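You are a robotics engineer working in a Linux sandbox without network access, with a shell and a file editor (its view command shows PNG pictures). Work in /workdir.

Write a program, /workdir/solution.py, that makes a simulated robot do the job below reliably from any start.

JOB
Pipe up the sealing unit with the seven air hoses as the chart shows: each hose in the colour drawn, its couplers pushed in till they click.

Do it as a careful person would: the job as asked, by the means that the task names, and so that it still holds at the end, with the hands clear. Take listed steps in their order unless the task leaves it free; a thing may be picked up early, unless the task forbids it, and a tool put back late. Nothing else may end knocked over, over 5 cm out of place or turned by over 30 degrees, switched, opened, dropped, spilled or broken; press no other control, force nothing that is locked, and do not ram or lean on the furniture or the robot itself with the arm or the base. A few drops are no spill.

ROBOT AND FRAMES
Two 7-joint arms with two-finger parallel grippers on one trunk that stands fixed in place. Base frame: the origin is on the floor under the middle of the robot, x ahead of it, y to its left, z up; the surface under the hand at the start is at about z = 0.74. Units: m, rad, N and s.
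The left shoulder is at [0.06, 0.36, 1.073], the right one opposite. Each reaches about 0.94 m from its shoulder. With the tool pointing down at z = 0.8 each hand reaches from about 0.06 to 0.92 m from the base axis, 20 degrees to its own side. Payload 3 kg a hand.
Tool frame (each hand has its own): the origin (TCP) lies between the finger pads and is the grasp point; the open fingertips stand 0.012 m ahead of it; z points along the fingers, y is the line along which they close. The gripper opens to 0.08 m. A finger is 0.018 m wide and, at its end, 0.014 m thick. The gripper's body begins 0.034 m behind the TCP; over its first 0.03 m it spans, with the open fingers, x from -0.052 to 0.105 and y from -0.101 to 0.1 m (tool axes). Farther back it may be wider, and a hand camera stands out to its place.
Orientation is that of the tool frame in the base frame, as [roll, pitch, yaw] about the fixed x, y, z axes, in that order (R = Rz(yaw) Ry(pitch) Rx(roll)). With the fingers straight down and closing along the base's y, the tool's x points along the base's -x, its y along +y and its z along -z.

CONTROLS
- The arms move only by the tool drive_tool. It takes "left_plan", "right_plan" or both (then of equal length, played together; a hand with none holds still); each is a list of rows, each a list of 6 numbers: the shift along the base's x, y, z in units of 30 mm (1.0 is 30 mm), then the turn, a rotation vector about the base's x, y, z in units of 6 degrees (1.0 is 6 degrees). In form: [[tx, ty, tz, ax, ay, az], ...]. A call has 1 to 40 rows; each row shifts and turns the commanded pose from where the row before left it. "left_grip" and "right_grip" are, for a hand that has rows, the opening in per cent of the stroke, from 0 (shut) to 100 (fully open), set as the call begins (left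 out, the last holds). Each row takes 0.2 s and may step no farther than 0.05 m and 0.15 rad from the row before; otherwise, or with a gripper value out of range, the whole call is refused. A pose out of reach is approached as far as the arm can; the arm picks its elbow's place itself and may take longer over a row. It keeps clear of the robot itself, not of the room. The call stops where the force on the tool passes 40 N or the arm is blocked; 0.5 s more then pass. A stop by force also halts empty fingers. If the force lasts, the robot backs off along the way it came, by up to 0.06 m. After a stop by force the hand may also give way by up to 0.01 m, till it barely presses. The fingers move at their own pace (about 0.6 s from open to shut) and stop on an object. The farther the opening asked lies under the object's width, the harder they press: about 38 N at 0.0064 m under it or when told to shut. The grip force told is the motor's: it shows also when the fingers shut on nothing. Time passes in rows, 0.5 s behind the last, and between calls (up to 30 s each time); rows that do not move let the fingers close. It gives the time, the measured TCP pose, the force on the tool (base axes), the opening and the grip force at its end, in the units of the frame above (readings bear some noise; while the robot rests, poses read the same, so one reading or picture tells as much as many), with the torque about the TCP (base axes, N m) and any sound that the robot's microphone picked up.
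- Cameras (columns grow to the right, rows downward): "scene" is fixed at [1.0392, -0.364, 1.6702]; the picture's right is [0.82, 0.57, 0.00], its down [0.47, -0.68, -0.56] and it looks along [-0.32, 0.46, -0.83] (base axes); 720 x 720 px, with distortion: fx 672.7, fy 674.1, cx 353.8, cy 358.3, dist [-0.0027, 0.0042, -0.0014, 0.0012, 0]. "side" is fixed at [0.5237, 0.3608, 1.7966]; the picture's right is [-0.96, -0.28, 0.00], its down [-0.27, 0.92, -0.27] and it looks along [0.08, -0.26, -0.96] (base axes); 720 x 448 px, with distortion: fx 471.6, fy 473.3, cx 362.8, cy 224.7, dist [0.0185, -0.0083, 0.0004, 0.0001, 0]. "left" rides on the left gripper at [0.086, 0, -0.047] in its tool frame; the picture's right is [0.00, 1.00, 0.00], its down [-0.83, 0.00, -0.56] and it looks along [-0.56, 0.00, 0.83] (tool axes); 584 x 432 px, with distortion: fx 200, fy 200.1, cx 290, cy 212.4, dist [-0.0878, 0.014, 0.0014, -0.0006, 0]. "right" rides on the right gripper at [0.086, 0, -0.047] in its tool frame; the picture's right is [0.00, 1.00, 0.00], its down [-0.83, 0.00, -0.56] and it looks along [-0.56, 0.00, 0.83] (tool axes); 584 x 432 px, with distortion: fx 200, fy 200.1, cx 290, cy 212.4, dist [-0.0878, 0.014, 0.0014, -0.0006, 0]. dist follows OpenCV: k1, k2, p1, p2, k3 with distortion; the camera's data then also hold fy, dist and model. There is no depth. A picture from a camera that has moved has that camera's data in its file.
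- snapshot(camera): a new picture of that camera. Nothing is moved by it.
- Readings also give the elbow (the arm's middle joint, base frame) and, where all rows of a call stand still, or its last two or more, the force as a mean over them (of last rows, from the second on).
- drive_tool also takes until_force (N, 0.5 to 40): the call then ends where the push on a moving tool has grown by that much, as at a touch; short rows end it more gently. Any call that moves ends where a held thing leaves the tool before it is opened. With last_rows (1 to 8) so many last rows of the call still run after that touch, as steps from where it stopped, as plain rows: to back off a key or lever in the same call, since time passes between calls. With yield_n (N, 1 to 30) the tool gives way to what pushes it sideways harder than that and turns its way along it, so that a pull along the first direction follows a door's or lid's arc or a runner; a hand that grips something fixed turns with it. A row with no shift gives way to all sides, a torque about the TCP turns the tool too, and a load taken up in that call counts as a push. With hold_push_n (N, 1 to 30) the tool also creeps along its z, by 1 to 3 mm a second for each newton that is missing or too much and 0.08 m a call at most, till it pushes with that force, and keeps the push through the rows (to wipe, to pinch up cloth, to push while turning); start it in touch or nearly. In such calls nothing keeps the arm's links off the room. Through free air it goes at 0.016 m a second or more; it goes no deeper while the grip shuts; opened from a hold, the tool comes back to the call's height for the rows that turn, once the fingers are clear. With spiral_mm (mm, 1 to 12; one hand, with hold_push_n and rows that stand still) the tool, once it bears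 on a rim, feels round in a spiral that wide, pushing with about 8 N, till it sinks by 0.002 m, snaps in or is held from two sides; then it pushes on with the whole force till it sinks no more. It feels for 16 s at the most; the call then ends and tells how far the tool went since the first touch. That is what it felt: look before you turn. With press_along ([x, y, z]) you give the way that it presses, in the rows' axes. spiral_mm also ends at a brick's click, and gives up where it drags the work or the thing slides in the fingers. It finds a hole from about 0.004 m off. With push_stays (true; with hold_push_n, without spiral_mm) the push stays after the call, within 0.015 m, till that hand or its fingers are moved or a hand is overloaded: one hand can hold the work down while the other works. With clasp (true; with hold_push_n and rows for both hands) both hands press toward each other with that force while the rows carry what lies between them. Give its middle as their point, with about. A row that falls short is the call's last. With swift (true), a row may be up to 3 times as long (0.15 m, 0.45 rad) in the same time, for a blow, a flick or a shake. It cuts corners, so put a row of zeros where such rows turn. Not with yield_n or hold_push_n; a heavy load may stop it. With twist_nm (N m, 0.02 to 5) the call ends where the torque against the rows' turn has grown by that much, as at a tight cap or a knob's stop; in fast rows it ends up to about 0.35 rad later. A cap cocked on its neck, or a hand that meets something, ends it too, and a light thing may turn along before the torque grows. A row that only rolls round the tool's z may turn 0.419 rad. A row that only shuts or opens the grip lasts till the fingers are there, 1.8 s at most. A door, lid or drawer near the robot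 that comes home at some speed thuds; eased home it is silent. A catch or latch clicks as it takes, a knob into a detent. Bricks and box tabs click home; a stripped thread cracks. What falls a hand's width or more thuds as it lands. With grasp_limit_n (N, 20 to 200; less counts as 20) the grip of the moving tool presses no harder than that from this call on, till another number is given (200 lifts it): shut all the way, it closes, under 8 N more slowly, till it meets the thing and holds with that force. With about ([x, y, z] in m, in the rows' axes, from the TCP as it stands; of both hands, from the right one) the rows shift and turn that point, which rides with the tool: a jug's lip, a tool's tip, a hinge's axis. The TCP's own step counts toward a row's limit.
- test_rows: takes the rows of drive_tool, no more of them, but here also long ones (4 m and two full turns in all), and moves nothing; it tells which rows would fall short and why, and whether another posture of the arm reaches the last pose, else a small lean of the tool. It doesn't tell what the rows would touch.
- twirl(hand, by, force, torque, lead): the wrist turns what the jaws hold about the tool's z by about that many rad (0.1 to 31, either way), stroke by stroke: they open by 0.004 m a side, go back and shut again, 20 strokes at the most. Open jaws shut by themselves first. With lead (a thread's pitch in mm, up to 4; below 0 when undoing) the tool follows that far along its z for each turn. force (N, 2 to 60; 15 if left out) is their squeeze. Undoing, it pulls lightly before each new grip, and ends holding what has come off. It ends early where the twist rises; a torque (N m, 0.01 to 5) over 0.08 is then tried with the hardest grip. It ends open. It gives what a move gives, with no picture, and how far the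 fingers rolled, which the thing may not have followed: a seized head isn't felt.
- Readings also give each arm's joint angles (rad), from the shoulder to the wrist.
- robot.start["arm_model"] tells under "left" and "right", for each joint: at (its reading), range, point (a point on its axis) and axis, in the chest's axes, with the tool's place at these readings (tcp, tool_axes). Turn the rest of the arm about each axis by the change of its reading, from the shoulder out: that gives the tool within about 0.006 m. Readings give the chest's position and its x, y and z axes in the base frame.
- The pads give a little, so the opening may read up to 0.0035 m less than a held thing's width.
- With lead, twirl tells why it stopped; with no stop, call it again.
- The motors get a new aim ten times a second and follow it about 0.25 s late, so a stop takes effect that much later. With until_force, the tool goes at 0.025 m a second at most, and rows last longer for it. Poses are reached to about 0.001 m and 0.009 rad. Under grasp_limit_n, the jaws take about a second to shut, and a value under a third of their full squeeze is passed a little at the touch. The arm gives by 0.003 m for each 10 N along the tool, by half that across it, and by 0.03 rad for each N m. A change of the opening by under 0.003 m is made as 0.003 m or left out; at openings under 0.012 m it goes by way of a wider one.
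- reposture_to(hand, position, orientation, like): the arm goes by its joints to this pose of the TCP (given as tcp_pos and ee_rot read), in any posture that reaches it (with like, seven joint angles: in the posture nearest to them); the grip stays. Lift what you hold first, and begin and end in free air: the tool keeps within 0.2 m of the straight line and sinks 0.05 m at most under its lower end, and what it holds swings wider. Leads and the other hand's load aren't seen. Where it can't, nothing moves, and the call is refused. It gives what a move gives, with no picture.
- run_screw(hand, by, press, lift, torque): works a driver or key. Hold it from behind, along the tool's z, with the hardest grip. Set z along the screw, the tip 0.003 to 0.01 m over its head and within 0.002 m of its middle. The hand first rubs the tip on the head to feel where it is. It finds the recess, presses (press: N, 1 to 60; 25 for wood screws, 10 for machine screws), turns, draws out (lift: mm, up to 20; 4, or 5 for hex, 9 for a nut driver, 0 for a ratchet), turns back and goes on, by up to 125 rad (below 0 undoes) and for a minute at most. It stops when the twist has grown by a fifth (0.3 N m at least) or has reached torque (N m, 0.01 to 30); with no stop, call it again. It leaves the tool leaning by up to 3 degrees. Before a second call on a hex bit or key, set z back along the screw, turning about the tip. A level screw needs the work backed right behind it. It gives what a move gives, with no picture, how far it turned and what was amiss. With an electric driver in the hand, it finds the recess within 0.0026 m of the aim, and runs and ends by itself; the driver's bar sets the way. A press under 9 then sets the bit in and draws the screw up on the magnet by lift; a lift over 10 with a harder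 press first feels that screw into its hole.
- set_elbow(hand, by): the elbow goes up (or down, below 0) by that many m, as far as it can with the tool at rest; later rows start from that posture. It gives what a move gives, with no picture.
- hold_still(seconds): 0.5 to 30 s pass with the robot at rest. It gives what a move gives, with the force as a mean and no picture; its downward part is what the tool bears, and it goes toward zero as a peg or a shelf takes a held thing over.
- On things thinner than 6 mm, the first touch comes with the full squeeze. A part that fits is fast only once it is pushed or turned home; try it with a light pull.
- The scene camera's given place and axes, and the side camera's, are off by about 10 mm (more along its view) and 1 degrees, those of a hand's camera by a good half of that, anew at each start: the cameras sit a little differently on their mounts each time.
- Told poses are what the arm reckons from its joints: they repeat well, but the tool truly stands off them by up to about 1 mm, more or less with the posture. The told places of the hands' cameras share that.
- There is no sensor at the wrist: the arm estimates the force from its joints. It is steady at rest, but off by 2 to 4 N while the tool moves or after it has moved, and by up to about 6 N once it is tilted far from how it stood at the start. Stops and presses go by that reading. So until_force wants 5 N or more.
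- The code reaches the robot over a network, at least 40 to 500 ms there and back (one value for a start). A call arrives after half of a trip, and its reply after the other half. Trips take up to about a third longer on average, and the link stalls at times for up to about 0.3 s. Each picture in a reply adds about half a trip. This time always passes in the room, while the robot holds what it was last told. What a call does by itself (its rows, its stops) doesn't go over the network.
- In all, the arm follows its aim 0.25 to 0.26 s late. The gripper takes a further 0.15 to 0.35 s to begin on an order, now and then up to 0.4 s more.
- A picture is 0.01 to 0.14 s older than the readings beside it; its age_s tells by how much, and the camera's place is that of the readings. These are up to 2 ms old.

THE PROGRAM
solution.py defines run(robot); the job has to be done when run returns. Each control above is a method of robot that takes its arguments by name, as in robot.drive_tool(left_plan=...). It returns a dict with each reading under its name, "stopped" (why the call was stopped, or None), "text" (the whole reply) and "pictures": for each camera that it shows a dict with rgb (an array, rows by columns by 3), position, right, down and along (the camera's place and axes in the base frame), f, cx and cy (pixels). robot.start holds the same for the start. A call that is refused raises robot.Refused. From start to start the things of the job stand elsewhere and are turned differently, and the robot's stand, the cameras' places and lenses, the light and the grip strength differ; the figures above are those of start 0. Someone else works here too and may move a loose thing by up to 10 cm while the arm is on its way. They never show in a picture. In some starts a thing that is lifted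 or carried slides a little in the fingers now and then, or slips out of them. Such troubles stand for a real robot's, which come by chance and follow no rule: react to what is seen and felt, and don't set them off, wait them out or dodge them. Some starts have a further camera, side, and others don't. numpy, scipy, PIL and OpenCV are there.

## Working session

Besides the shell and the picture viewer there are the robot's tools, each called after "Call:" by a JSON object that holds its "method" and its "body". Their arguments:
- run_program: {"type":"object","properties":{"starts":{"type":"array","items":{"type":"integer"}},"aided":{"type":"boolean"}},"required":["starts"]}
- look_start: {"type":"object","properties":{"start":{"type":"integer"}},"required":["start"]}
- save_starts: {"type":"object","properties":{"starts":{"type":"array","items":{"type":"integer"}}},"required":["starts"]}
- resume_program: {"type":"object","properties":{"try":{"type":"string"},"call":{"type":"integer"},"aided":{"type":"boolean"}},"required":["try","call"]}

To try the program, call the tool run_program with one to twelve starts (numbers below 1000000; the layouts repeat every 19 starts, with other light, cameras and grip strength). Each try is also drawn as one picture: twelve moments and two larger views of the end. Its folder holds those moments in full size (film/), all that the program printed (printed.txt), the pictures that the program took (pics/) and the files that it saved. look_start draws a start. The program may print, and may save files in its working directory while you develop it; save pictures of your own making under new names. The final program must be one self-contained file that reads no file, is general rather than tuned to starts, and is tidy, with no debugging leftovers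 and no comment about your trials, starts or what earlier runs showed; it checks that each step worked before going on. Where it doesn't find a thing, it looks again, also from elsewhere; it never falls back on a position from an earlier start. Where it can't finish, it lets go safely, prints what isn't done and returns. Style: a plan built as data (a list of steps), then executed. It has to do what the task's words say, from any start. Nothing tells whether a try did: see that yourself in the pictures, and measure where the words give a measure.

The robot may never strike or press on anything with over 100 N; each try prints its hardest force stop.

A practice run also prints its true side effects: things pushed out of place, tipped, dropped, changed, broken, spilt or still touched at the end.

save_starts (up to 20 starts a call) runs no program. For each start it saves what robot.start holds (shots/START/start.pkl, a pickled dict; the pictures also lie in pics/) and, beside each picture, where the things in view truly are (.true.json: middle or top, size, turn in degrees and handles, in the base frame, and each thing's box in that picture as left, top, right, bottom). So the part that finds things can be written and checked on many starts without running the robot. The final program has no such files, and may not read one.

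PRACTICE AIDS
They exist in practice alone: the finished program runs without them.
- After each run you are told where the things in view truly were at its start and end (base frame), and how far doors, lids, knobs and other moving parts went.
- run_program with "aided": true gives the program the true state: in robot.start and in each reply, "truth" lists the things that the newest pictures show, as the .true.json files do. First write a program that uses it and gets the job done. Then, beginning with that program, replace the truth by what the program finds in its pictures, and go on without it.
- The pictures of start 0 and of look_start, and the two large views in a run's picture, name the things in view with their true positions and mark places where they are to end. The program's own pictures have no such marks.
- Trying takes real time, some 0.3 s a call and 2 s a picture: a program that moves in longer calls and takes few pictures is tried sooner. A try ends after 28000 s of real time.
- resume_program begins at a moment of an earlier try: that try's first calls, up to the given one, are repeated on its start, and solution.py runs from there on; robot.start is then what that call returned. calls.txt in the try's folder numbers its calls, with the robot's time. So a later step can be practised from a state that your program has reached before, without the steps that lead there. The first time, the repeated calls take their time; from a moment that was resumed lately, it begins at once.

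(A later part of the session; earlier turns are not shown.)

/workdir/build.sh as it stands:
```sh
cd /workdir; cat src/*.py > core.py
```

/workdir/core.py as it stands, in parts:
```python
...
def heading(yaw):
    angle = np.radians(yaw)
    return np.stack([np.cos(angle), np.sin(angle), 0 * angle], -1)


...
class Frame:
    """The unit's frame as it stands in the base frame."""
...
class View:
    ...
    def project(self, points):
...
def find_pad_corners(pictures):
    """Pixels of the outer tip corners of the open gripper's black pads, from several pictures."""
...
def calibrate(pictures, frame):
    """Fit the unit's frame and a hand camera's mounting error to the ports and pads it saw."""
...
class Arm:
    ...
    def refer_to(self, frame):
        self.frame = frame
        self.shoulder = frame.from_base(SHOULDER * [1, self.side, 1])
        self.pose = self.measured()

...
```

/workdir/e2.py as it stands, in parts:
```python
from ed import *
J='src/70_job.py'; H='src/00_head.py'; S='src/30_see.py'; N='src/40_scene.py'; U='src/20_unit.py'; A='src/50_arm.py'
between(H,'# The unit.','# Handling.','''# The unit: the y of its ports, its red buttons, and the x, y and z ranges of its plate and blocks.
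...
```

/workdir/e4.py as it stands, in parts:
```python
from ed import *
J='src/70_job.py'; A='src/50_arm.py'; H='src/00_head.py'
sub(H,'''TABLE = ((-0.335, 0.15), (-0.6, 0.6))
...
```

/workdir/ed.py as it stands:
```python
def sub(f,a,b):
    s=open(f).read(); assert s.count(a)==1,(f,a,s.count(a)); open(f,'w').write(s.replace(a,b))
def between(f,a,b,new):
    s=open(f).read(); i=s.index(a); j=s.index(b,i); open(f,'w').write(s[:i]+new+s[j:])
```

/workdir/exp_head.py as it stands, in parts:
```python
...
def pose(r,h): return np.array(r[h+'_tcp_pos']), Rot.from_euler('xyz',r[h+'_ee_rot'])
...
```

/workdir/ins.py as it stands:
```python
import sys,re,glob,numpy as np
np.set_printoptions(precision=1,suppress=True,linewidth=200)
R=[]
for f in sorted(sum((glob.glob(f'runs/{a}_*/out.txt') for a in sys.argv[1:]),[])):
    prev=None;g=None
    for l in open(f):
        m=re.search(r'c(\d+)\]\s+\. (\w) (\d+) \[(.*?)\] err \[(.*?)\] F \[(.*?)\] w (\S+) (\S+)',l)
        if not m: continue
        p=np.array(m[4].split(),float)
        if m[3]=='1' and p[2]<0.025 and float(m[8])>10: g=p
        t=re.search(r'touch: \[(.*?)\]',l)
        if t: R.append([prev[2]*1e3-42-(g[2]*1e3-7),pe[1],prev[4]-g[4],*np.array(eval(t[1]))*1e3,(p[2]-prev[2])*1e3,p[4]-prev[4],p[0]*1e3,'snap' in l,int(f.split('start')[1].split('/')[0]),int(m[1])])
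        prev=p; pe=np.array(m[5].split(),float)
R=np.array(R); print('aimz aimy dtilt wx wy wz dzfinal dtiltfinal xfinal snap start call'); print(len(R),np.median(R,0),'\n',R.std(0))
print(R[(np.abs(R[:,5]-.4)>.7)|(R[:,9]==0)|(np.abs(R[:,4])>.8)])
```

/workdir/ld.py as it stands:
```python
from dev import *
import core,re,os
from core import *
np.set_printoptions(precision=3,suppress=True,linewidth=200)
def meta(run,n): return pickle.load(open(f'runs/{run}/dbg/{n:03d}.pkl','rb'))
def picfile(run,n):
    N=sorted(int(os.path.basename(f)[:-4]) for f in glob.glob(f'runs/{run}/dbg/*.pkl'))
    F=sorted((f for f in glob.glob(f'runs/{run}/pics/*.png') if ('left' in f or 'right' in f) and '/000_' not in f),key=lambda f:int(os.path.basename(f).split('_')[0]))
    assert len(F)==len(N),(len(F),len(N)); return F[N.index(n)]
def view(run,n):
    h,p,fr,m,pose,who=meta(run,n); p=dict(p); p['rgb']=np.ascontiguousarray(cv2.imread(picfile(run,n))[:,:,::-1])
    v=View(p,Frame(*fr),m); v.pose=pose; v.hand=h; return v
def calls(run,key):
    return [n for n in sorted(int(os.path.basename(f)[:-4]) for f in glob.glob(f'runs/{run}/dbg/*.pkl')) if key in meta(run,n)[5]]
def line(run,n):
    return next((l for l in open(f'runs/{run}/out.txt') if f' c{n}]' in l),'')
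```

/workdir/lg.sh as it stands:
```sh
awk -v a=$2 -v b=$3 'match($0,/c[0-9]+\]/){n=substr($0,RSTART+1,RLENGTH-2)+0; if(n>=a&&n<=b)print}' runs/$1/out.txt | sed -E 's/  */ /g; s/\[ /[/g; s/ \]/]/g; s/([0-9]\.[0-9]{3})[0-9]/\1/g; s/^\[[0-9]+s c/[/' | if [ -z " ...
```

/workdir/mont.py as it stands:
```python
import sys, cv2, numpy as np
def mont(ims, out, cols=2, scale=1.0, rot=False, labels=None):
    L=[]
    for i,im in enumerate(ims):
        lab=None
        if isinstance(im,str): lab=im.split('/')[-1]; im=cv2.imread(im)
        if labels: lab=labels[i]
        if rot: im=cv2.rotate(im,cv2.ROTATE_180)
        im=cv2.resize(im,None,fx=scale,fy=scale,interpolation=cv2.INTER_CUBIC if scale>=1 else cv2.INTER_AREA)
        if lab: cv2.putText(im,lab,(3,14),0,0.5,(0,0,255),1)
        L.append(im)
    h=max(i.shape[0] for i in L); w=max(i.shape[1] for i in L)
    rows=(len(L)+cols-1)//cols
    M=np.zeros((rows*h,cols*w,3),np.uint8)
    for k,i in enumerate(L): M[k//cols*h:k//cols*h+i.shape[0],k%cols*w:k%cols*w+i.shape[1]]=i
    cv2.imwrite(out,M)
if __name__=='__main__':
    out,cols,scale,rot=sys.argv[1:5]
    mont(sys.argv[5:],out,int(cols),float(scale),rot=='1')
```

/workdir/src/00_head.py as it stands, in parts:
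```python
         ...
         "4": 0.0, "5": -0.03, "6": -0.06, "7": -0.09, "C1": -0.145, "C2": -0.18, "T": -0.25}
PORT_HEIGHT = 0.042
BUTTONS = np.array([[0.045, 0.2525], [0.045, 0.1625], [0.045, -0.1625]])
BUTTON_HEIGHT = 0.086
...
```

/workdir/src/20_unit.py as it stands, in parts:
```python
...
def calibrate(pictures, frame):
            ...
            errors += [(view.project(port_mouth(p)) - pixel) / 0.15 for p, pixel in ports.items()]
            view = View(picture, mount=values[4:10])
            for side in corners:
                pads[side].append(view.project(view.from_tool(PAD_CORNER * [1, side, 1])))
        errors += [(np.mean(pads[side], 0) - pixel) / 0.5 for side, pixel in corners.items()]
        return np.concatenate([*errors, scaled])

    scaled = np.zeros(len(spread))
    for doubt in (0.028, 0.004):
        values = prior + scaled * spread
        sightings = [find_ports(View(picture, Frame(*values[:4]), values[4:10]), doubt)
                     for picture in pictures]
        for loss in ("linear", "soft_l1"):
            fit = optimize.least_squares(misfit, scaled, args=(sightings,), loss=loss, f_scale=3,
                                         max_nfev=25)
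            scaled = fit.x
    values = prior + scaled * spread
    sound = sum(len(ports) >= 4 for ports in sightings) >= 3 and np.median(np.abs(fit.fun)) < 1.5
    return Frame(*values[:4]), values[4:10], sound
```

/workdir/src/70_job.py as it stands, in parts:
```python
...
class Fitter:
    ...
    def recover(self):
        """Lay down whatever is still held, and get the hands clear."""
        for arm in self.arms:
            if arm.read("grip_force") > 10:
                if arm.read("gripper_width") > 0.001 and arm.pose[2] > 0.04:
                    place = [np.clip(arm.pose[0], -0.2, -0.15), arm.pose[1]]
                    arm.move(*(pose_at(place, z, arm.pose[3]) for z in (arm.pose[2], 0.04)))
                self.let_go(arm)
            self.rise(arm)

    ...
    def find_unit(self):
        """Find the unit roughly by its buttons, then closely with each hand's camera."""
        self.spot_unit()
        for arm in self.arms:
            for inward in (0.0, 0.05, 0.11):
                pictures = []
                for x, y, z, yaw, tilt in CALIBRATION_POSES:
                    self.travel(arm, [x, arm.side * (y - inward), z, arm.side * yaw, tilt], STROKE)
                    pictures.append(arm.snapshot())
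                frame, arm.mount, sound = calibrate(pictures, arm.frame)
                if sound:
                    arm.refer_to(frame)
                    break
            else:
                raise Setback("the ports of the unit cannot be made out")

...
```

```bash
cd /workdir && cat > t21.py <<'E'
from ld import *
from mont import mont
LAY={0:(.76,0),1:(.76,.05),2:(.66,0),3:(.66,.1),4:(.66,.05),5:(.71,-.05),6:(.71,-.1),7:(.76,.1),8:(.76,0),9:(.76,0),10:(.76,0),11:(.71,-.05),12:(.66,-.1),13:(.76,.05),14:(.71,.05),15:(.76,-.1),16:(.66,.05),17:(.76,.05),18:(.71,-.05)}
def calpics(R,hand): return [view(R,n) for n in calls(R,'find_unit') if meta(R,n)[0]==hand and meta(R,n)[5].startswith('find_unit')]
if __name__=='__main__':
  ims=[]
  for d in sorted(glob.glob('runs/032_*')):
    R=d[5:]; s=int(R.split('start')[1])
    for hand in ('left','right'):
        n=next(n for n in calls(R,'look') if meta(R,n)[0]==hand); m=meta(R,n); V=calpics(R,hand)
        C=find_pad_corners([v.picture for v in V[-4:]])
        print(R,hand,len(V),((m[2][:3]-[*LAY[s%19],.74])*1e3).round(1),(m[3]*1e3).round(1),list(C))
        if s in (101,107):
            im=np.max([v.picture['rgb'] for v in V[-4:]],0)[:,:,::-1].copy(); im=cv2.resize(im,None,fx=2,fy=2,interpolation=cv2.INTER_CUBIC)
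            for p in C.values(): cv2.circle(im,tuple((2*p+.5).round().astype(int).tolist()),3,(0,0,255),1)
            ims.append(im[460:])
  mont(ims,'v/a.jpg',1,1,True)
E
python3 t21.py
```

```text
032_start101 left 4 [-0.6  0.3  0.4] [-7.5 -5.2 11.3 -2.1 -7.1 -5.2] [1, -1]
032_start101 right 4 [ 2.6 33.  -5.7] [  2.9   1.2   2.8   0.  -20.5 -10.6] [1, -1]
032_start102 left 4 [-0.6  0.   0.3] [5.2 1.9 3.2 1.1 0.4 4.2] [1, -1]
032_start102 right 4 [-0.5  0.5  0.4] [ 4.8  3.   4.1  0.2 13.2 -2.4] [1, -1]
032_start105 left 4 [-0.4  0.1  0.4] [-0.2 -0.8 13.6 -7.   1.8 -8.3] [1, -1]
032_start105 right 4 [ 1.  -1.   0.7] [-1.5  7.2  0.6 -1.7  9.6 -1. ] [1, -1]
032_start107 left 4 [-0.3  0.1  0.5] [ 6.9  0.9  4.5 -3.7  2.3 10.5] [1, -1]
032_start107 right 4 [-0.3 -0.4 -0.7] [ 0.3  0.3 -8.3  6.3  2.3 -3.5] [1, -1]
032_start110 left 4 [0.6 1.1 0.4] [-1.2  1.  16.  -2.5  5.6 -7.5] [1, -1]
032_start110 right 4 [-1.1  0.5  0.4] [-0.2 -1.5  6.7 -3.5 -1.7 -2.1] [1, -1]
032_start112 left 4 [-0.7 -0.5 -0.3] [ 7.7  4.1  8.2 -3.2  0.9 -4.4] [1, -1]
032_start112 right 4 [-0.1 -0.6 -0.4] [ 0.9 -0.2 -1.2  3.7  2.9 -7.5] [1, -1]
```

View /workdir/v/a.jpg

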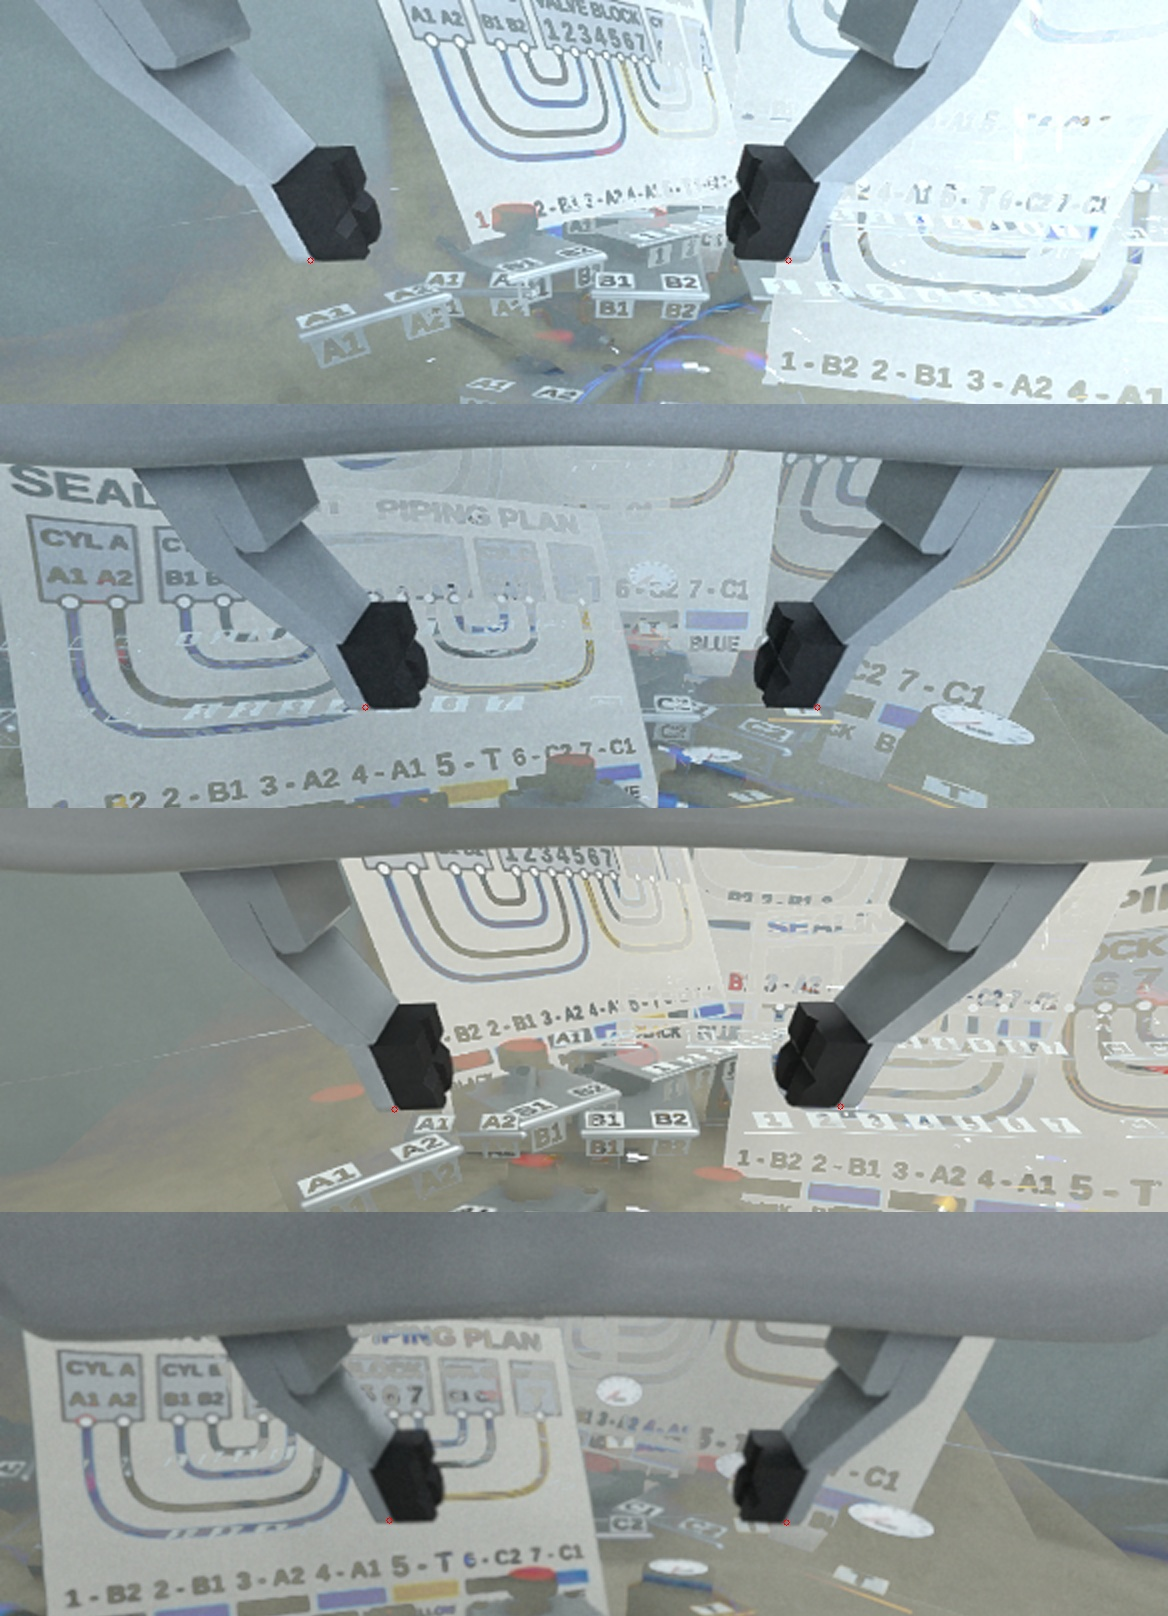

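```bash
cd /workdir && cat > t22.py <<'E'
from t21 import *
R='032_start101'; V=calpics(R,'right'); fr=V[0].frame; print(fr.origin,fr.yaw)
f0=core.find_ports; ims=[]
def fp(v,d):
    r=f0(v,d); print(d,list(r))
    if d>.01:
        im=v.picture['rgb'][:,:,::-1].copy(); im=cv2.rotate(im,cv2.ROTATE_180)
        for k,p in r.items(): p=(int(583-p[0]),int(431-p[1])); cv2.circle(im,p,6,(0,0,255),1); cv2.putText(im,k,(p[0]-5,p[1]+20),0,.4,(0,255,255),1)
        ims.append(im[40:340])
    return r
core.find_ports=fp
ls=optimize.least_squares
def l(*a,**k): r=ls(*a,**k); print('med',np.median(np.abs(r.fun)),r.cost); return r
core.optimize.least_squares=l
F,m,s=calibrate([v.picture for v in V],fr); print(F.origin,F.yaw,m,s)
mont(ims,'v/a.jpg',2,1.3)
F,m,s=calibrate([v.picture for v in V],Frame(.71,-.1,.74,0)); print(F.origin,F.yaw,m,s)
E
python3 t22.py
```

```text
[ 0.701 -0.066  0.74 ] 0.6868397435538895
0.028 ['3', '4', '5', 'C2']
0.028 ['2', '3', '4', '5', '6', '7', 'C2']
0.028 ['4', '5', '6', '7', 'C2']
0.028 ['4', '5', '6', '7', 'C1']
med 2.656265705932301 1443.8743606132934
med 0.8091064601313747 466.2950312697431
0.004 ['3', '4', '5', 'C2']
0.004 ['2', '3', '4', '5', '6', '7', 'C2']
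0.004 ['4', '5', '6', '7', 'C2']
0.004 ['5', '6', '7', 'C2']
med 0.9653215535819941 204.45711493707816
med 0.6609540409727913 137.40006122428656
[ 0.713 -0.067  0.734] 1.2385572579772361 [ 0.003  0.001  0.003  0.    -0.02  -0.011] True
0.028 ['2', '3', '4', 'C1', 'C2', 'T']
0.028 ['B2', '1', '2', '3', '4', '5', '6', '7', 'C1', 'C2', 'T']
0.028 ['3', '4', '5', '6', '7', 'C1', 'C2', 'T']
0.028 ['4', '5', '6', '7', 'C1', 'C2', 'T']
med 0.22535614352686179 7.24583439837404
med 0.22406542765622817 7.122429229880538
0.004 ['2', '3', '4', 'C1', 'C2', 'T']
0.004 ['B2', '1', '2', '3', '4', '5', '6', '7', 'C1', 'C2', 'T']
0.004 ['3', '4', '5', '6', '7', 'C1', 'C2', 'T']
0.004 ['4', '5', '6', '7', 'C1', 'C2', 'T']
med 0.20098688096989561 7.353918267661613
med 0.20246579311125804 7.221505620832505
[ 0.71 -0.1   0.74] 0.05494039224050784 [ 0.001  0.003  0.004  0.005 -0.005  0.   ] True
```

View /workdir/v/a.jpg

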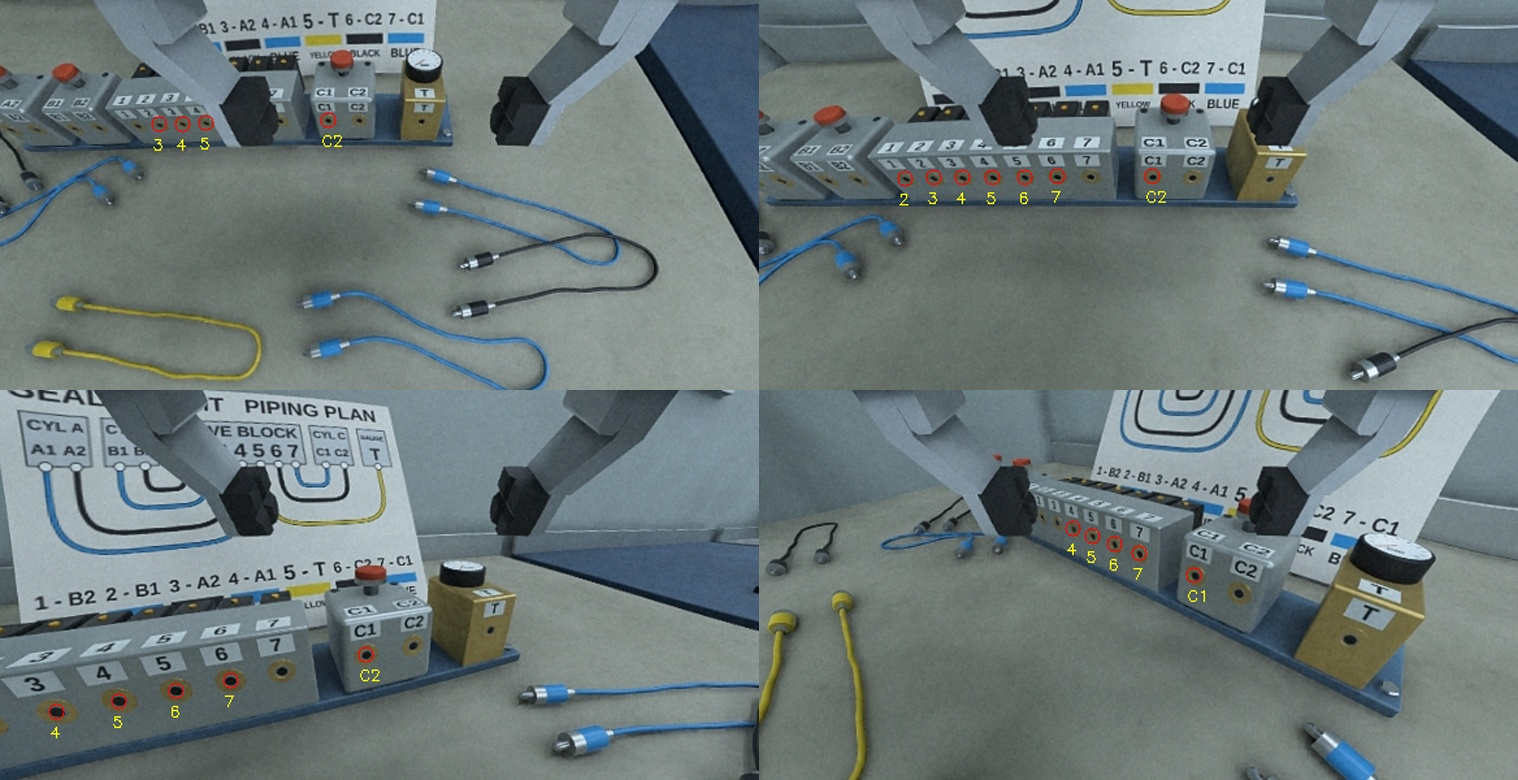

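```bash
cd /workdir && python3 - <<'E'
from ed import *
f='src/20_unit.py'
sub(f,'for doubt in (0.028, 0.004):','for doubt in (0.056, 0.012, 0.004):')
sub(f,'''    sound = sum(len(ports) >= 4 for ports in sightings) >= 3 and np.median(np.abs(fit.fun)) < 1.5
''','''    telling = [ports for ports in sightings if any(group <= set(ports) for group in UNEVEN_PORTS)]
    sound = len(telling) >= 2 and all(sightings) and np.mean(np.abs(fit.fun)) < 0.9
''')
sub('src/00_head.py','''PORT_HEIGHT = 0.042
''','''UNEVEN_PORTS = ({"B1", "B2", "1"}, {"7", "C1", "C2"})  # their spacing fits nowhere else nearby
PORT_HEIGHT = 0.042
''')
f='src/70_job.py'
sub(f,'''        for arm in self.arms:
            for inward in''','''        for number, arm in enumerate(self.arms):
            for inward in''')
sub(f,'''                    arm.refer_to(frame)
                    break
''','''                    for each in self.arms[number:]:
                        each.refer_to(frame)
                    break
''')
E
sh build.sh; cat > t23.py <<'E'
from t21 import *
import multiprocessing as mp, time
ls=optimize.least_squares; last={}
def l(*a,**k): r=ls(*a,**k); last['r']=r; last['s']=k['args'][0]; return r
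core.optimize.least_squares=l
def one(a):
    R,hand=a; cv2.setNumThreads(1); s=int(R.split('start')[1]); V=calpics(R,hand)[:4]
    if len(V)<4: return None
    rng=np.random.default_rng(s+len(hand)); e=rng.uniform(-.04,.04,2); t=time.time()
    F,m,ok=calibrate([v.picture for v in V],Frame(*(LAY[s%19]+e),.74,rng.uniform(-2,2)))
    return R,hand[0],((V[0].frame.origin[:2]-LAY[s%19])*1e3).round(),(e*1e3).round(),((F.origin-[*LAY[s%19],.74])*1e3).round(1),bool(ok),round(float(np.abs(last['r'].fun).mean()),2),[len(x) for x in last['s']],sum(any(g<=set(x) for g in UNEVEN_PORTS) for x in last['s']),round(time.time()-t)
J=[(d[5:],h) for b in ('017','023','032') for d in sorted(glob.glob(f'runs/{b}_*')) for h in ('left','right')]
with mp.Pool(2) as p:
    for o in p.map(one,J):
        if o: print(*o)
E
OMP_NUM_THREADS=1 python3 t23.py
```

```text
017_start38 l [-2. -5.] [22. -5.] [ 0.  -0.2 -0.2] True 0.33 [10, 12, 9, 8] 3 17
017_start38 r [-2. -5.] [ 12. -36.] [-0.8  0.   0.2] True 0.4 [5, 10, 7, 6] 3 17
017_start39 l [-1.  0.] [ 12. -36.] [1.  0.8 0.4] True 0.39 [11, 12, 8, 8] 3 17
017_start39 r [-1.  0.] [-30. -19.] [-0.3 -0.5 -0.8] True 0.34 [8, 11, 7, 7] 3 17
017_start41 l [2. 1.] [6. 2.] [-0.2 -0.3  0. ] True 0.28 [9, 11, 7, 8] 3 17
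017_start41 r [2. 1.] [ 32. -34.] [ 0.2 -0.5  0.1] True 0.32 [10, 12, 7, 8] 4 17
017_start43 l [-3. -7.] [19. 20.] [-0.5  0.2  0.2] True 0.27 [11, 13, 8, 9] 3 17
017_start43 r [-3. -7.] [-9.  8.] [-0.1  0.2 -0.4] True 0.33 [8, 10, 7, 6] 3 16
017_start44 l [-8. 11.] [-9.  8.] [-0.8 -0.1  0.2] False 0.33 [0, 11, 8, 6] 3 17
017_start44 r [-8. 11.] [-11.   7.] [-1.   0.7 -0.5] True 0.38 [3, 8, 8, 6] 3 17
017_start45 l [13. -2.] [-11.   7.] [1.  1.9 0.5] True 0.33 [11, 12, 7, 8] 4 17
017_start45 r [13. -2.] [23. 27.] [-1.4 -0.6 -0.5] True 0.29 [5, 10, 7, 6] 3 16
017_start50 l [-1. -5.] [-22.   1.] [-0.1  0.1 -0.1] True 0.32 [10, 12, 9, 8] 3 17
017_start50 r [-1. -5.] [27. 30.] [-0.8  0.4 -0.2] True 0.36 [5, 10, 7, 6] 3 18
017_start56 l [-4. -3.] [-14. -38.] [-0.2  0.3  0.1] True 0.35 [10, 13, 8, 9] 3 18
017_start56 r [-4. -3.] [-10.  22.] [-0.3  0.3 -0. ] True 0.27 [9, 12, 7, 7] 3 18
023_start1000 l [-0.  3.] [-40. -30.] [0.4 0.2 0.2] True 0.25 [7, 10, 8, 8] 3 19
023_start1000 r [-0.  3.] [-33.  34.] [-0.6  0.   0.4] True 0.37 [6, 10, 7, 6] 3 19
023_start40 l [-2.  2.] [-30. -19.] [ 0.1  0.3 -0.4] True 0.33 [10, 12, 8, 8] 3 18
023_start40 r [-2.  2.] [6. 2.] [-0.1  0.2 -0.1] True 0.3 [10, 12, 7, 7] 3 17
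023_start53 l [-12.  10.] [15. -3.] [-0.3  0.1 -0.2] True 0.31 [10, 12, 8, 7] 3 19
023_start53 r [-12.  10.] [-15.  30.] [-0.8  0.2  0. ] True 0.29 [5, 10, 7, 6] 3 18
023_start60 l [-16.   8.] [35.  2.] [-0.2 -0.5 -0.1] False 1.09 [8, 12, 9, 8] 3 20
023_start60 r [-16.   8.] [-36.   1.] [-1.  -0.3 -0.2] True 0.34 [6, 11, 8, 7] 3 19
023_start63 l [-6. -5.] [ -7. -30.] [-0.6  0.1 -0.4] True 0.31 [9, 12, 8, 9] 3 19
023_start63 r [-6. -5.] [-1. 28.] [ 0.5 -2.6  0.1] True 0.36 [6, 9, 7, 6] 3 18
023_start69 l [-2. -0.] [ -1. -16.] [-0.2  0.2  0.4] True 0.3 [9, 13, 8, 8] 3 19
023_start69 r [-2. -0.] [32.  2.] [-1.1  1.2  0.1] True 0.42 [8, 12, 7, 7] 3 18
023_start73 l [-4.  8.] [23.  4.] [0.5 0.5 1. ] True 0.33 [7, 12, 8, 7] 3 18
023_start73 r [-4.  8.] [-6. 33.] [-1.1  0.5 -0.2] True 0.34 [8, 12, 7, 8] 3 18
023_start80 l [3. 4.] [19. 32.] [ 0.   0.5 -0.2] True 0.33 [9, 12, 8, 8] 3 18
023_start80 r [3. 4.] [-36.  -2.] [-0.2  0.1  0.2] True 0.35 [6, 10, 7, 6] 3 18
032_start101 l [-9. 34.] [11. 39.] [-0.6  0.3  0.4] True 0.34 [10, 12, 7, 7] 3 18
032_start101 r [-9. 34.] [ 39. -37.] [-0.2 -0.2 -0.1] True 0.29 [6, 11, 8, 7] 3 18
032_start102 l [ -6. -17.] [ 39. -37.] [-0.6  0.   0.3] True 0.35 [10, 13, 8, 10] 3 18
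032_start102 r [ -6. -17.] [12. -2.] [-0.5  0.5  0.4] True 0.37 [4, 10, 7, 6] 3 18
032_start105 l [-5. 24.] [ 3. 27.] [-0.4  0.1  0.4] True 0.27 [9, 12, 7, 8] 3 18
032_start105 r [-5. 24.] [34.  1.] [ 1.  -1.   0.7] True 0.33 [7, 11, 8, 8] 3 18
032_start107 l [ 0. 12.] [-28. -26.] [-0.3  0.1  0.5] True 0.29 [8, 11, 7, 8] 3 19
032_start107 r [ 0. 12.] [-31.  28.] [-0.3 -0.4 -0.7] True 0.32 [7, 11, 8, 7] 3 18
032_start110 l [1. 3.] [ 18. -29.] [0.6 1.1 0.4] True 0.43 [9, 11, 7, 8] 3 18
032_start110 r [1. 3.] [16.  8.] [-1.   0.5  0.4] True 0.3 [8, 11, 7, 8] 3 18
032_start112 l [-9. -9.] [-26.  30.] [-0.7 -0.5 -0.3] True 0.29 [7, 12, 8, 9] 3 18
032_start112 r [-9. -9.] [ 30. -27.] [-0.1 -0.6 -0.4] True 0.4 [8, 11, 7, 7] 3 17
```

```bash
cd /workdir && python3 - <<'E'
from ed import *
f='src/20_unit.py'
between(f,'    telling = [','    return Frame(*values[:4])','''    telling = sum(group <= set(ports) for ports in sightings for group in UNEVEN_PORTS)
    sound = (telling >= 2 and sum(len(ports) >= 4 for ports in sightings) >= 3
             and np.median(np.abs(fit.fun)) < 1.0)
''')
E
sh build.sh; cat > t24.py <<'E'
from t21 import *
ls=optimize.least_squares; last={}
def l(*a,**k): r=ls(*a,**k); last['r']=r; last['s']=k['args'][0]; return r
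core.optimize.least_squares=l; ims=[]
for R,hand in (('023_start60','left'),('023_start63','right'),('017_start45','left')):
    V=calpics(R,hand); s=int(R.split('start')[1])
    F,m,ok=calibrate([v.picture for v in V],V[0].frame); f=last['r'].fun; print(R,((F.origin-[*LAY[s%19],.74])*1e3).round(1),ok,(m*1e3).round(1),f[-38:-34],np.sort(np.abs(f))[-5:])
    C=find_pad_corners([v.picture for v in V])
    im=np.max([v.picture['rgb'] for v in V[-4:]],0)[:,:,::-1].copy(); im=cv2.resize(im,None,fx=2,fy=2,interpolation=cv2.INTER_CUBIC)
    for p in C.values(): cv2.circle(im,tuple((2*p+.5).round().astype(int).tolist()),3,(0,0,255),1)
    ims.append(im[500:740])
mont(ims,'v/a.jpg',1,1,True)
E
python3 t24.py; python3 ins.py 032 | tail -32
```

```text
023_start60 [-0.2 -0.5 -0.1] True [  1.4   5.3 -18.5  -3.4   1.   -5.7] [-0.769 -0.455  0.281  0.487] [ 2.087  2.639  3.729 14.648 59.873]
023_start63 [ 0.5 -2.6  0.1] True [ -4.5   4.4 -11.2   1.5   6.9   1.4] [-1.351  0.577  0.426  0.125] [0.868 0.994 1.031 1.351 1.597]
017_start45 [1.  1.9 0.5] True [ 1.1 -3.9  9.4  5.7 -6.8 -6.6] [ 0.073 -0.369 -0.421  0.25 ] [0.916 1.103 1.255 1.341 1.35 ]
aimz aimy dtilt wx wy wz dzfinal dtiltfinal xfinal snap start call
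78 [  0.5   0.   -0.    7.6   0.    0.2  -0.2  -1.9 -15.5   1.  107.  278.5] 
 [  0.4   0.4   0.2   1.8   0.2   2.    2.    0.9   2.1   0.3   3.7 145.2]
[[  0.8   0.3   0.5   7.7   0.    1.2  -0.7  -3.1 -15.4   1.  101.  294. ]
 [  0.4  -0.    0.2   6.2  -0.9   0.5  -0.7  -1.3 -15.7   1.  102.  142. ]
 [  0.3   0.4  -0.2   3.7   0.    0.8   0.4  -0.3 -20.2   0.  102.  189. ]
 [  0.1   0.2  -0.6   3.2   0.2   0.5   1.1  -1.9 -18.6   0.  102.  415. ]
 [  0.1   0.2  -0.1   3.5   0.9  -5.6  -5.2  -1.5 -21.5   0.  102.  440. ]
 [  0.6   0.   -0.7   1.   -0.4   1.1   1.9  -2.3 -22.2   0.  102.  549. ]
 [  0.5   0.6  -0.3   3.2  -0.4   1.    1.4  -1.9 -20.2   0.  105.  298. ]
 [  1.3   0.3   0.1   8.3   0.3  -0.7  -1.8  -2.3 -15.9   1.  107.  268. ]
 [  1.1  -0.5   0.1   8.8   0.2  -0.6  -1.3  -2.3 -13.3   1.  107.  281. ]
 [  0.7  -1.    0.    9.3   0.3  -0.4  -0.9  -2.  -13.6   1.  107.  304. ]
 [  0.2   0.3   0.2   1.8   0.2   3.8   4.4  -1.9 -18.3   0.  107.  316. ]
 [  0.3  -0.2  -0.4   9.9   0.5  14.2  13.4  -7.5 -10.5   0.  107.  344. ]
 [  0.9  -0.4  -0.4   5.9   0.7   9.    7.7  -3.9 -13.8   0.  107.  378. ]
 [  0.7   0.6  -0.2   2.8   0.1   0.4   0.6  -1.7 -19.3   0.  110.  266. ]
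 [  0.8   0.1   0.1   3.1   0.1   0.8   0.5  -0.1 -20.1   0.  112.  192. ]
 [  0.7   0.8   0.3   3.5  -0.1   1.7   0.6  -0.1 -20.    0.  112.  342. ]]
```

View /workdir/v/a.jpg

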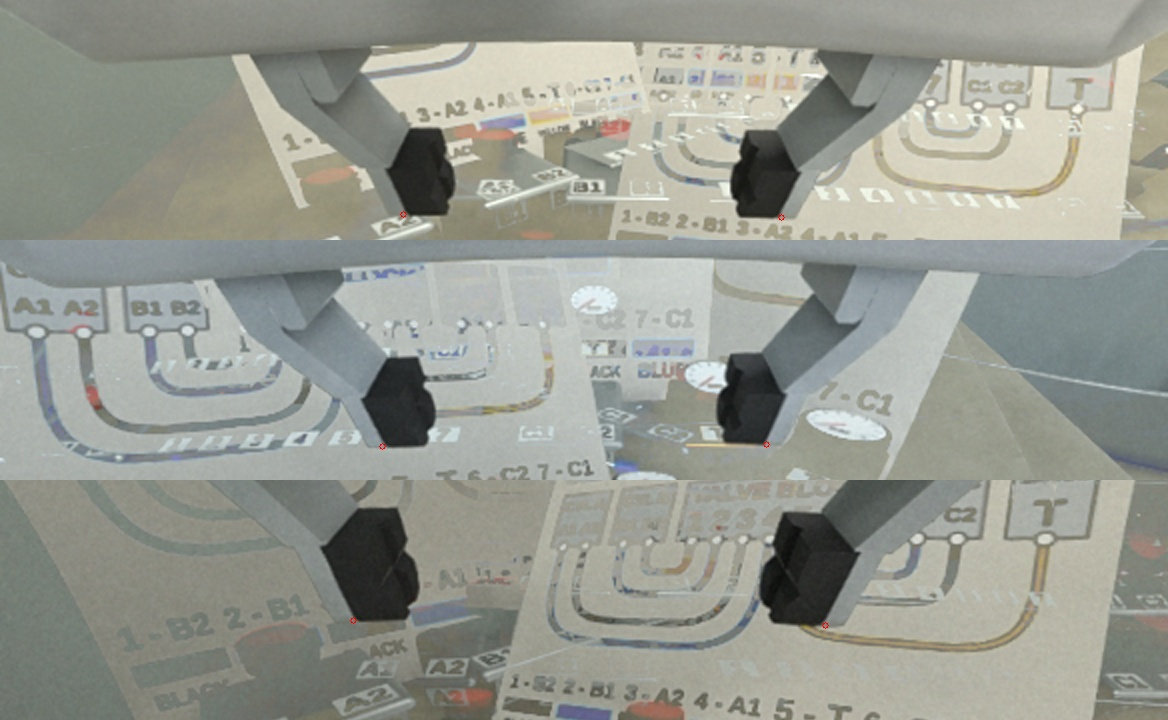

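```bash
cd /workdir && python3 ins.py 017 | head -3; python3 ins.py 017 | awk '$(NF-3)=="0."'; sh lg.sh 032_start107 308 335 | cut -c1-150;  grep -v '    \. ' runs/032_start107/out.txt | sed -n '/c308/,$p' | cut -c1-130
```

```text
aimz aimy dtilt wx wy wz dzfinal dtiltfinal xfinal snap start call
119 [  0.4  -0.1   0.    7.7   0.    0.2  -0.2  -1.7 -15.8   1.   44.  173. ] 
 [ 0.4  0.4  1.1  0.9  0.2  0.7  0.8  0.5  1.3  0.2  5.7 93. ]
[[  0.2   0.2   0.3   4.   -0.4   2.9   2.9  -2.9 -20.5   0.   39.   72. ]
 [ -0.1  -1.1  -0.1   5.8  -0.7   0.    0.3  -1.1 -17.9   0.   43.   38. ]
 [  0.8   0.2  -0.1   5.8  -0.6   0.6  -0.1  -1.6 -17.3   0.   44.  251. ]
 [ -0.3  -0.5   0.    3.8  -0.3   1.9   2.2  -1.7 -18.5   0.   45.  195. ]
 [  0.6   0.2   0.3   3.    0.3   2.8   2.1  -2.2 -19.4   0.   50.  251. ]
 [  0.6   0.2   0.4   6.3  -0.4  -2.2  -3.3  -1.5 -19.5   0.   56.  263. ]
 [  1.   -0.3  -7.4   3.3  -0.1   0.4  -0.5  -0.6 -19.5   0.   56.  267. ]]
[308] MOVE r yellow 5 1 cost 0.23 hold 0.20 None [-0.158 -0.03 127.] -> [-0.158 -0.03]
[309] . r 20 [-0.176 -0.005 0.115 127.072 9.912] F [1. -1.7 -0.6] w 0.022 0.0  
[311] . r 5 [-0.161 -0.030 0.042 117.046 10.198] F [-0.3 -0.9 -1.3] w 0.022 0.1  
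[312] . r 10 [-0.160 -0.029 0.014 116.931 9.797] F [-0.2 -0.5 0.] w 0.022 0.1  
[313] . r 1 [-0.160 -0.029 0.014 116.931 9.797] F [-0.1 -0.5 0.] w 0.013 28.9  
[314] . r 23 [-0.060 -0.030 0.089 0.563 9.912] F [0. -2. 0.] w 0.013 29.3  
[315] . r 5 [-0.033 -0.029 0.05 -0.249 10.026] F [-0.1 -1.8 -0.8] w 0.013 29.0  
[316] . r 4 [-0.018 -0.029 0.054 0.048 8.078] F [-4.1 -2.4 1.9] w 0.013 28.9  the right tool went since the first touch: [0.001, 0.000, 0.003] | stopp
[317] . r 4 [-0.016 -0.029 0.053 -0.077 7.677] F [-26.4 -8.9 12.5] w 0.013 29.4  
[318] . r 4 [-0.014 -0.029 0.049 0.048 7.906] F [-22.3 -8. 14.] w 0.013 29.3  
[319] . r 4 [-0.010 -0.029 0.044 -0.009 7.792] F [-23.2 -5.8 13.1] w 0.013 29.5  
[320] . r 4 [-0.010 -0.029 0.044 -0.009 7.792] F [-25.3 -6.2 19.8] w 0.013 29.6  
[321] . r 4 [-0.010 -0.029 0.044 -0.066 7.906] F [-4.1 -1.7 2.6] w 0.013 29.3  stopped in row 4 (right hand): the force on the tool passed its limit a
[322] . r 4 [-0.010 -0.029 0.044 -0.077 7.505] F [-26.8 -8. 16.2] w 0.013 28.6  
[323] . r 4 [-0.010 -0.029 0.044 -0.009 7.677] F [-28.5 -7.3 23.5] w 0.013 29.4  
[324] . r 1 [-0.010 -0.029 0.044 -0.009 7.792] F [-6.7 -0.8 8.8] w 0.013 28.8  
[325] . r 1 [-0.010 -0.029 0.044 0.048 7.906] F [-0.9 1.7 3.2] w 0.013 29.3  
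[326] . r 6 [-0.030 -0.030 0.042 -0.009 7.792] F [1.3 -1.2 -1.2] w 0.013 29.5  
[327] . r 4 [-0.091 -0.030 0.088 0.048 9.912] F [1.2 -1.1 -1.5] w 0.013 29.3  
[328] . r 18 [-0.2 0.000 0.125 116.644 10.084] F [0.1 -1.4 -0.3] w 0.013 29.5  
[329] . r 6 [-0.202 0.000 0.030 117.046 10.084] F [-0.7 -1.5 -0.5] w 0.013 29.0  
[330] . r 6 [-0.203 0.000 0.016 117.046 10.084] F [0.9 -1.7 -0.8] w 0.013 29.0  
[331] . r 1 [-0.203 0.000 0.016 117.046 9.797] F [0.5 -0.5 -1.2] w 0.019 0.1  
[332] . r 5 [-0.202 -0.000 0.124 117.160 10.084] F [-0.1 -1. 0.] w 0.019 0.1  
[332] trying again: no click at port 5
[333] . r 18 [-0.134 -0.027 0.22 0.162 -11.974] F [0.7 -2.2 -1.7] w 0.080 0.0  
[334] MOVE r yellow 5 1 cost 0.15 hold 0.15 None [-0.189 -0.016 130.] -> [-0.189 -0.016]
[335] . r 20 [-0.208 0.006 0.114 129.651 9.854] F [0.7 -2.2 0.1] w 0.022 0.1  

[841s c308] MOVE r yellow 5 1 cost 0.23 hold 0.20 None [ -0.158  -0.03  127.   ] -> [-0.158 -0.03 ]
[908s c332] trying again: no click at port 5
[913s c334] MOVE r yellow 5 1 cost 0.15 hold 0.15 None [ -0.189  -0.016 130.   ] -> [-0.189 -0.016]
[989s c360] trying again: no click at port 5
[994s c362] MOVE l yellow shift 1 cost 0.71 hold 0.24 5 [ -0.181  -0.005 -73.237] -> [-0.2  -0.06]
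[1006s c365] trying again: the hose does not lie as it seemed to
[1013s c367] MOVE r yellow 5 1 cost 0.29 hold 0.14 None [ -0.19    0.013 121.5  ] -> [-0.19   0.013]
[1086s c393] trying again: no click at port 5
[1090s c395] MOVE r yellow 5 1 cost 0.11 hold 0.10 None [-0.205  0.041 87.   ] -> [-0.205  0.041]
[1122s c405] yellow hose from 5 to T: clicked into port 5
[1140s c415] MOVE l black A2 0 cost 1.11 hold 0.38 None [ -0.201   0.248 -42.   ] -> [-0.195  0.009]
[1151s c417] trying again: the hose does not lie as it seemed to
[1170s c424] MOVE l black shift 0 cost 1.98 hold 0.10 50 [-0.313  0.444 26.618] -> [-0.17  0.27]
[1186s c428] trying again: the hose does not lie as it seemed to
[1206s c437] MOVE l black 3 0 cost 1.96 hold 1.29 None [ -0.222   0.267 -66.75 ] -> [-0.163  0.345]
[1232s c443] trying again: something lies under the fingers
[1248s c452] MOVE l black shift 0 cost 2.11 hold 0.21 45 [ -0.293   0.447 -18.084] -> [-0.17  0.27]
[1312s c473] MOVE l black 3 0 cost 0.78 hold 0.07 None [ -0.121   0.289 -61.25 ] -> [-0.168  0.256]
[1364s c486] black hose from 3 to A2: clicked into port 3
[1369s c490] MOVE l black A2 1 cost 1.60 hold 1.57 None [-0.189  0.254 67.   ] -> [-0.189  0.254]
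[1394s c498] black hose from 3 to A2: clicked into port A2
[1409s c507] MOVE l blue 4 0 cost 2.77 hold 0.67 None [  -0.292   -0.178 -264.   ] -> [-0.166  0.286]
[1476s c524] blue hose from 4 to A1: clicked into port 4
[1482s c528] MOVE l blue A1 1 cost 0.21 hold 0.18 None [-0.19   0.285 75.   ] -> [-0.19   0.285]
[1509s c537] blue hose from 4 to A1: clicked into port A1
[1527s c547] INSPECT set()
[1531s c548] END 14 cpu 303.72
```

```bash
cd /workdir && python3 - <<'E'
from ld import *
from mont import mont
ims=[];lab=[]
for s,c in [(102,189),(102,415),(102,440),(102,549),(105,298),(107,316),(107,344),(107,378),(110,266),(112,192),(112,342),(112,300)]:
    R=f'032_start{s}'; n=max(n for n in calls(R,'check_hold') if n<c); v=view(R,n)
    p=v.project([*(v.pose[:3]-.03*heading(v.pose[3]))[:2],0]).astype(int); im=cv2.copyMakeBorder(cv2.imread(picfile(R,n)),100,100,100,100,0)
    ims.append(im[p[1]-20:p[1]+150,p[0]+10:p[0]+190]); lab.append(f'{s}/{n}')
mont(ims,'v/a.jpg',6,1.4,True,lab)
E
```

```text
(no output)
```

View /workdir/v/a.jpg

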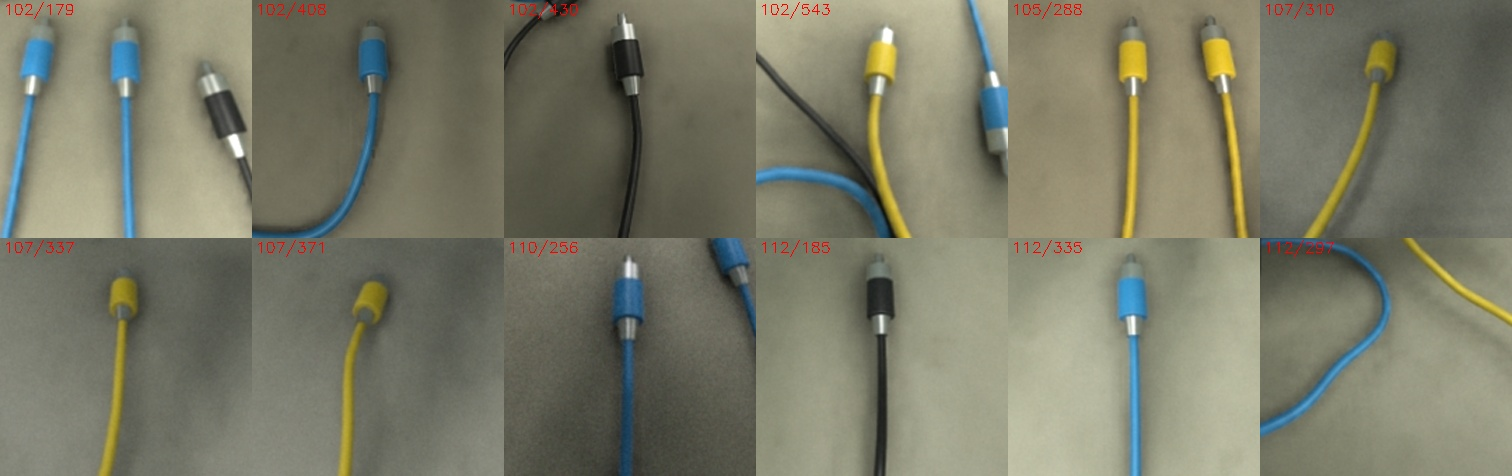

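```bash
cd /workdir && sh lg.sh 032_start107 507 523 q | sed -E 's/err \[[^]]*\] //' | cut -c1-130; sh lg.sh 032_start110 131 139 | cut -c1-120;  grep -v '    \. ' runs/032_start102/out.txt | sed -n '/c237/,/c404/p' | cut -c1-130
```

```text
[507] MOVE l blue 4 0 cost 2.77 hold 0.67 None [-0.292 -0.178 -264.] -> [-0.166 0.286]
[508] . r 6 [-0.199 -0.500 0.270 0.162 -0.114]  Ey -0.280 as -0.006 q [-24 -9 -6 138 -1 50 -30] 
[509] . l 20 [-0.245 0.161 0.193 -131.920 4.812]  Ey 0.417 as 0.004 q [59 -1 -19 143 6 38 -97] 
[510] . l 20 [-0.291 -0.177 0.115 -263.815 10.427]  Ey 0.198 as 0.001 q [63 48 1 74 -4 66 -196] 
[512] . l 4 [-0.293 -0.176 0.041 -264.102 9.683]  Ey 0.184 as -0.002 q [64 55 0 75 -4 59 -196] 
[513] . l 10 [-0.293 -0.176 0.015 -264.102 9.683]  Ey 0.180 as -0.000 q [64 58 1 73 -4 57 -196] 
[514] . l 1 [-0.293 -0.176 0.015 -264.102 9.683]  Ey 0.180 as -0.000 q [64 58 1 73 -4 57 -196] 
[515] . l 21 [-0.243 -0.146 0.228 -137.822 10.427]  Ey 0.244 as -0.022 q [70 32 -16 88 22 59 -92] 
[516] . l 21 [-0.190 -0.112 0.394 0.271 10.026]  Ey 0.248 as -0.079 q [91 31 -48 77 16 73 46] 
[517] . l 19 [-0.190 -0.112 0.467 0.099 9.797]  Ey 0.246 as -0.066 q [86 32 -46 63 16 86 46] 
[518] . l 19 [-0.114 0.31 0.476 0.328 10.084]  Ey 0.587 as 0.137 q [86 -31 -53 115 -30 76 40] 
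[519] . l ELB [-0.114 0.309 0.475 0.214 10.084]  Ey 0.523 as 0.064 q [59 -19 -34 116 -16 71 29] left hand out of reach, approached
[520] . l 14 [-0.115 0.310 0.435 -0.197 9.912]  Ey 0.521 as 0.062 q [58 -19 -35 122 -16 65 29] 
[521] . l 21 [-0.059 -0.000 0.089 -0.129 10.141]  Ey 0.242 as -0.056 q [57 44 -17 94 9 35 37] 
[522] . l 5 [-0.034 0.000 0.050 -0.015 10.141]  Ey 0.235 as -0.054 q [53 51 -16 87 10 34 36] 
[523] . l 1 [-0.033 -0.000 0.051 -0.129 10.141]  Ey 0.235 as -0.053 q [53 51 -16 87 10 35 36] 

[131] . l 10 [-0.243 0.266 0.014 -100.020 10.026] F [0. 0.3 1.6] w 0.021 0.0  
[132] . l 1 [-0.243 0.266 0.014 -100.020 10.026] F [-0.1 0.3 1.6] w 0.012 38.2  
[133] . l 17 [-0.240 0.275 0.393 0.200 9.912] F [-0.5 0. 0.7] w 0.012 37.7  
[134] . l 19 [-0.240 0.273 0.468 0.200 9.912] F [-1.5 -1.2 0.5] w 0.012 37.9  
[135] . l 12 [-0.145 0.370 0.475 -0.325 9.912] F [-1.8 -1.6 1.6] w 0.012 38.2  
[136] . l 14 [-0.145 0.369 0.435 0.200 9.912] F [-0.6 0.5 1.3] w 0.012 37.6  
[137] . l 9 [-0.167 0.233 0.370 -0.211 10.370] F [-0.6 1.2 0.7] w 0.012 38.2  
[137] DROP not held at [-0.167 0.233 0.37 0. 10.]
[138] . l 1 [-0.167 0.233 0.370 -0.211 10.370] F [-0.6 1.1 0.9] w 0.029 0.1  heard: thud
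[139] . l 1 [-0.167 0.233 0.370 -0.211 10.370] F [-0.6 1.1 0.9] w 0.0 29.4  heard: thud, thud
[139] trying again: the hose slipped out of the fingers
```

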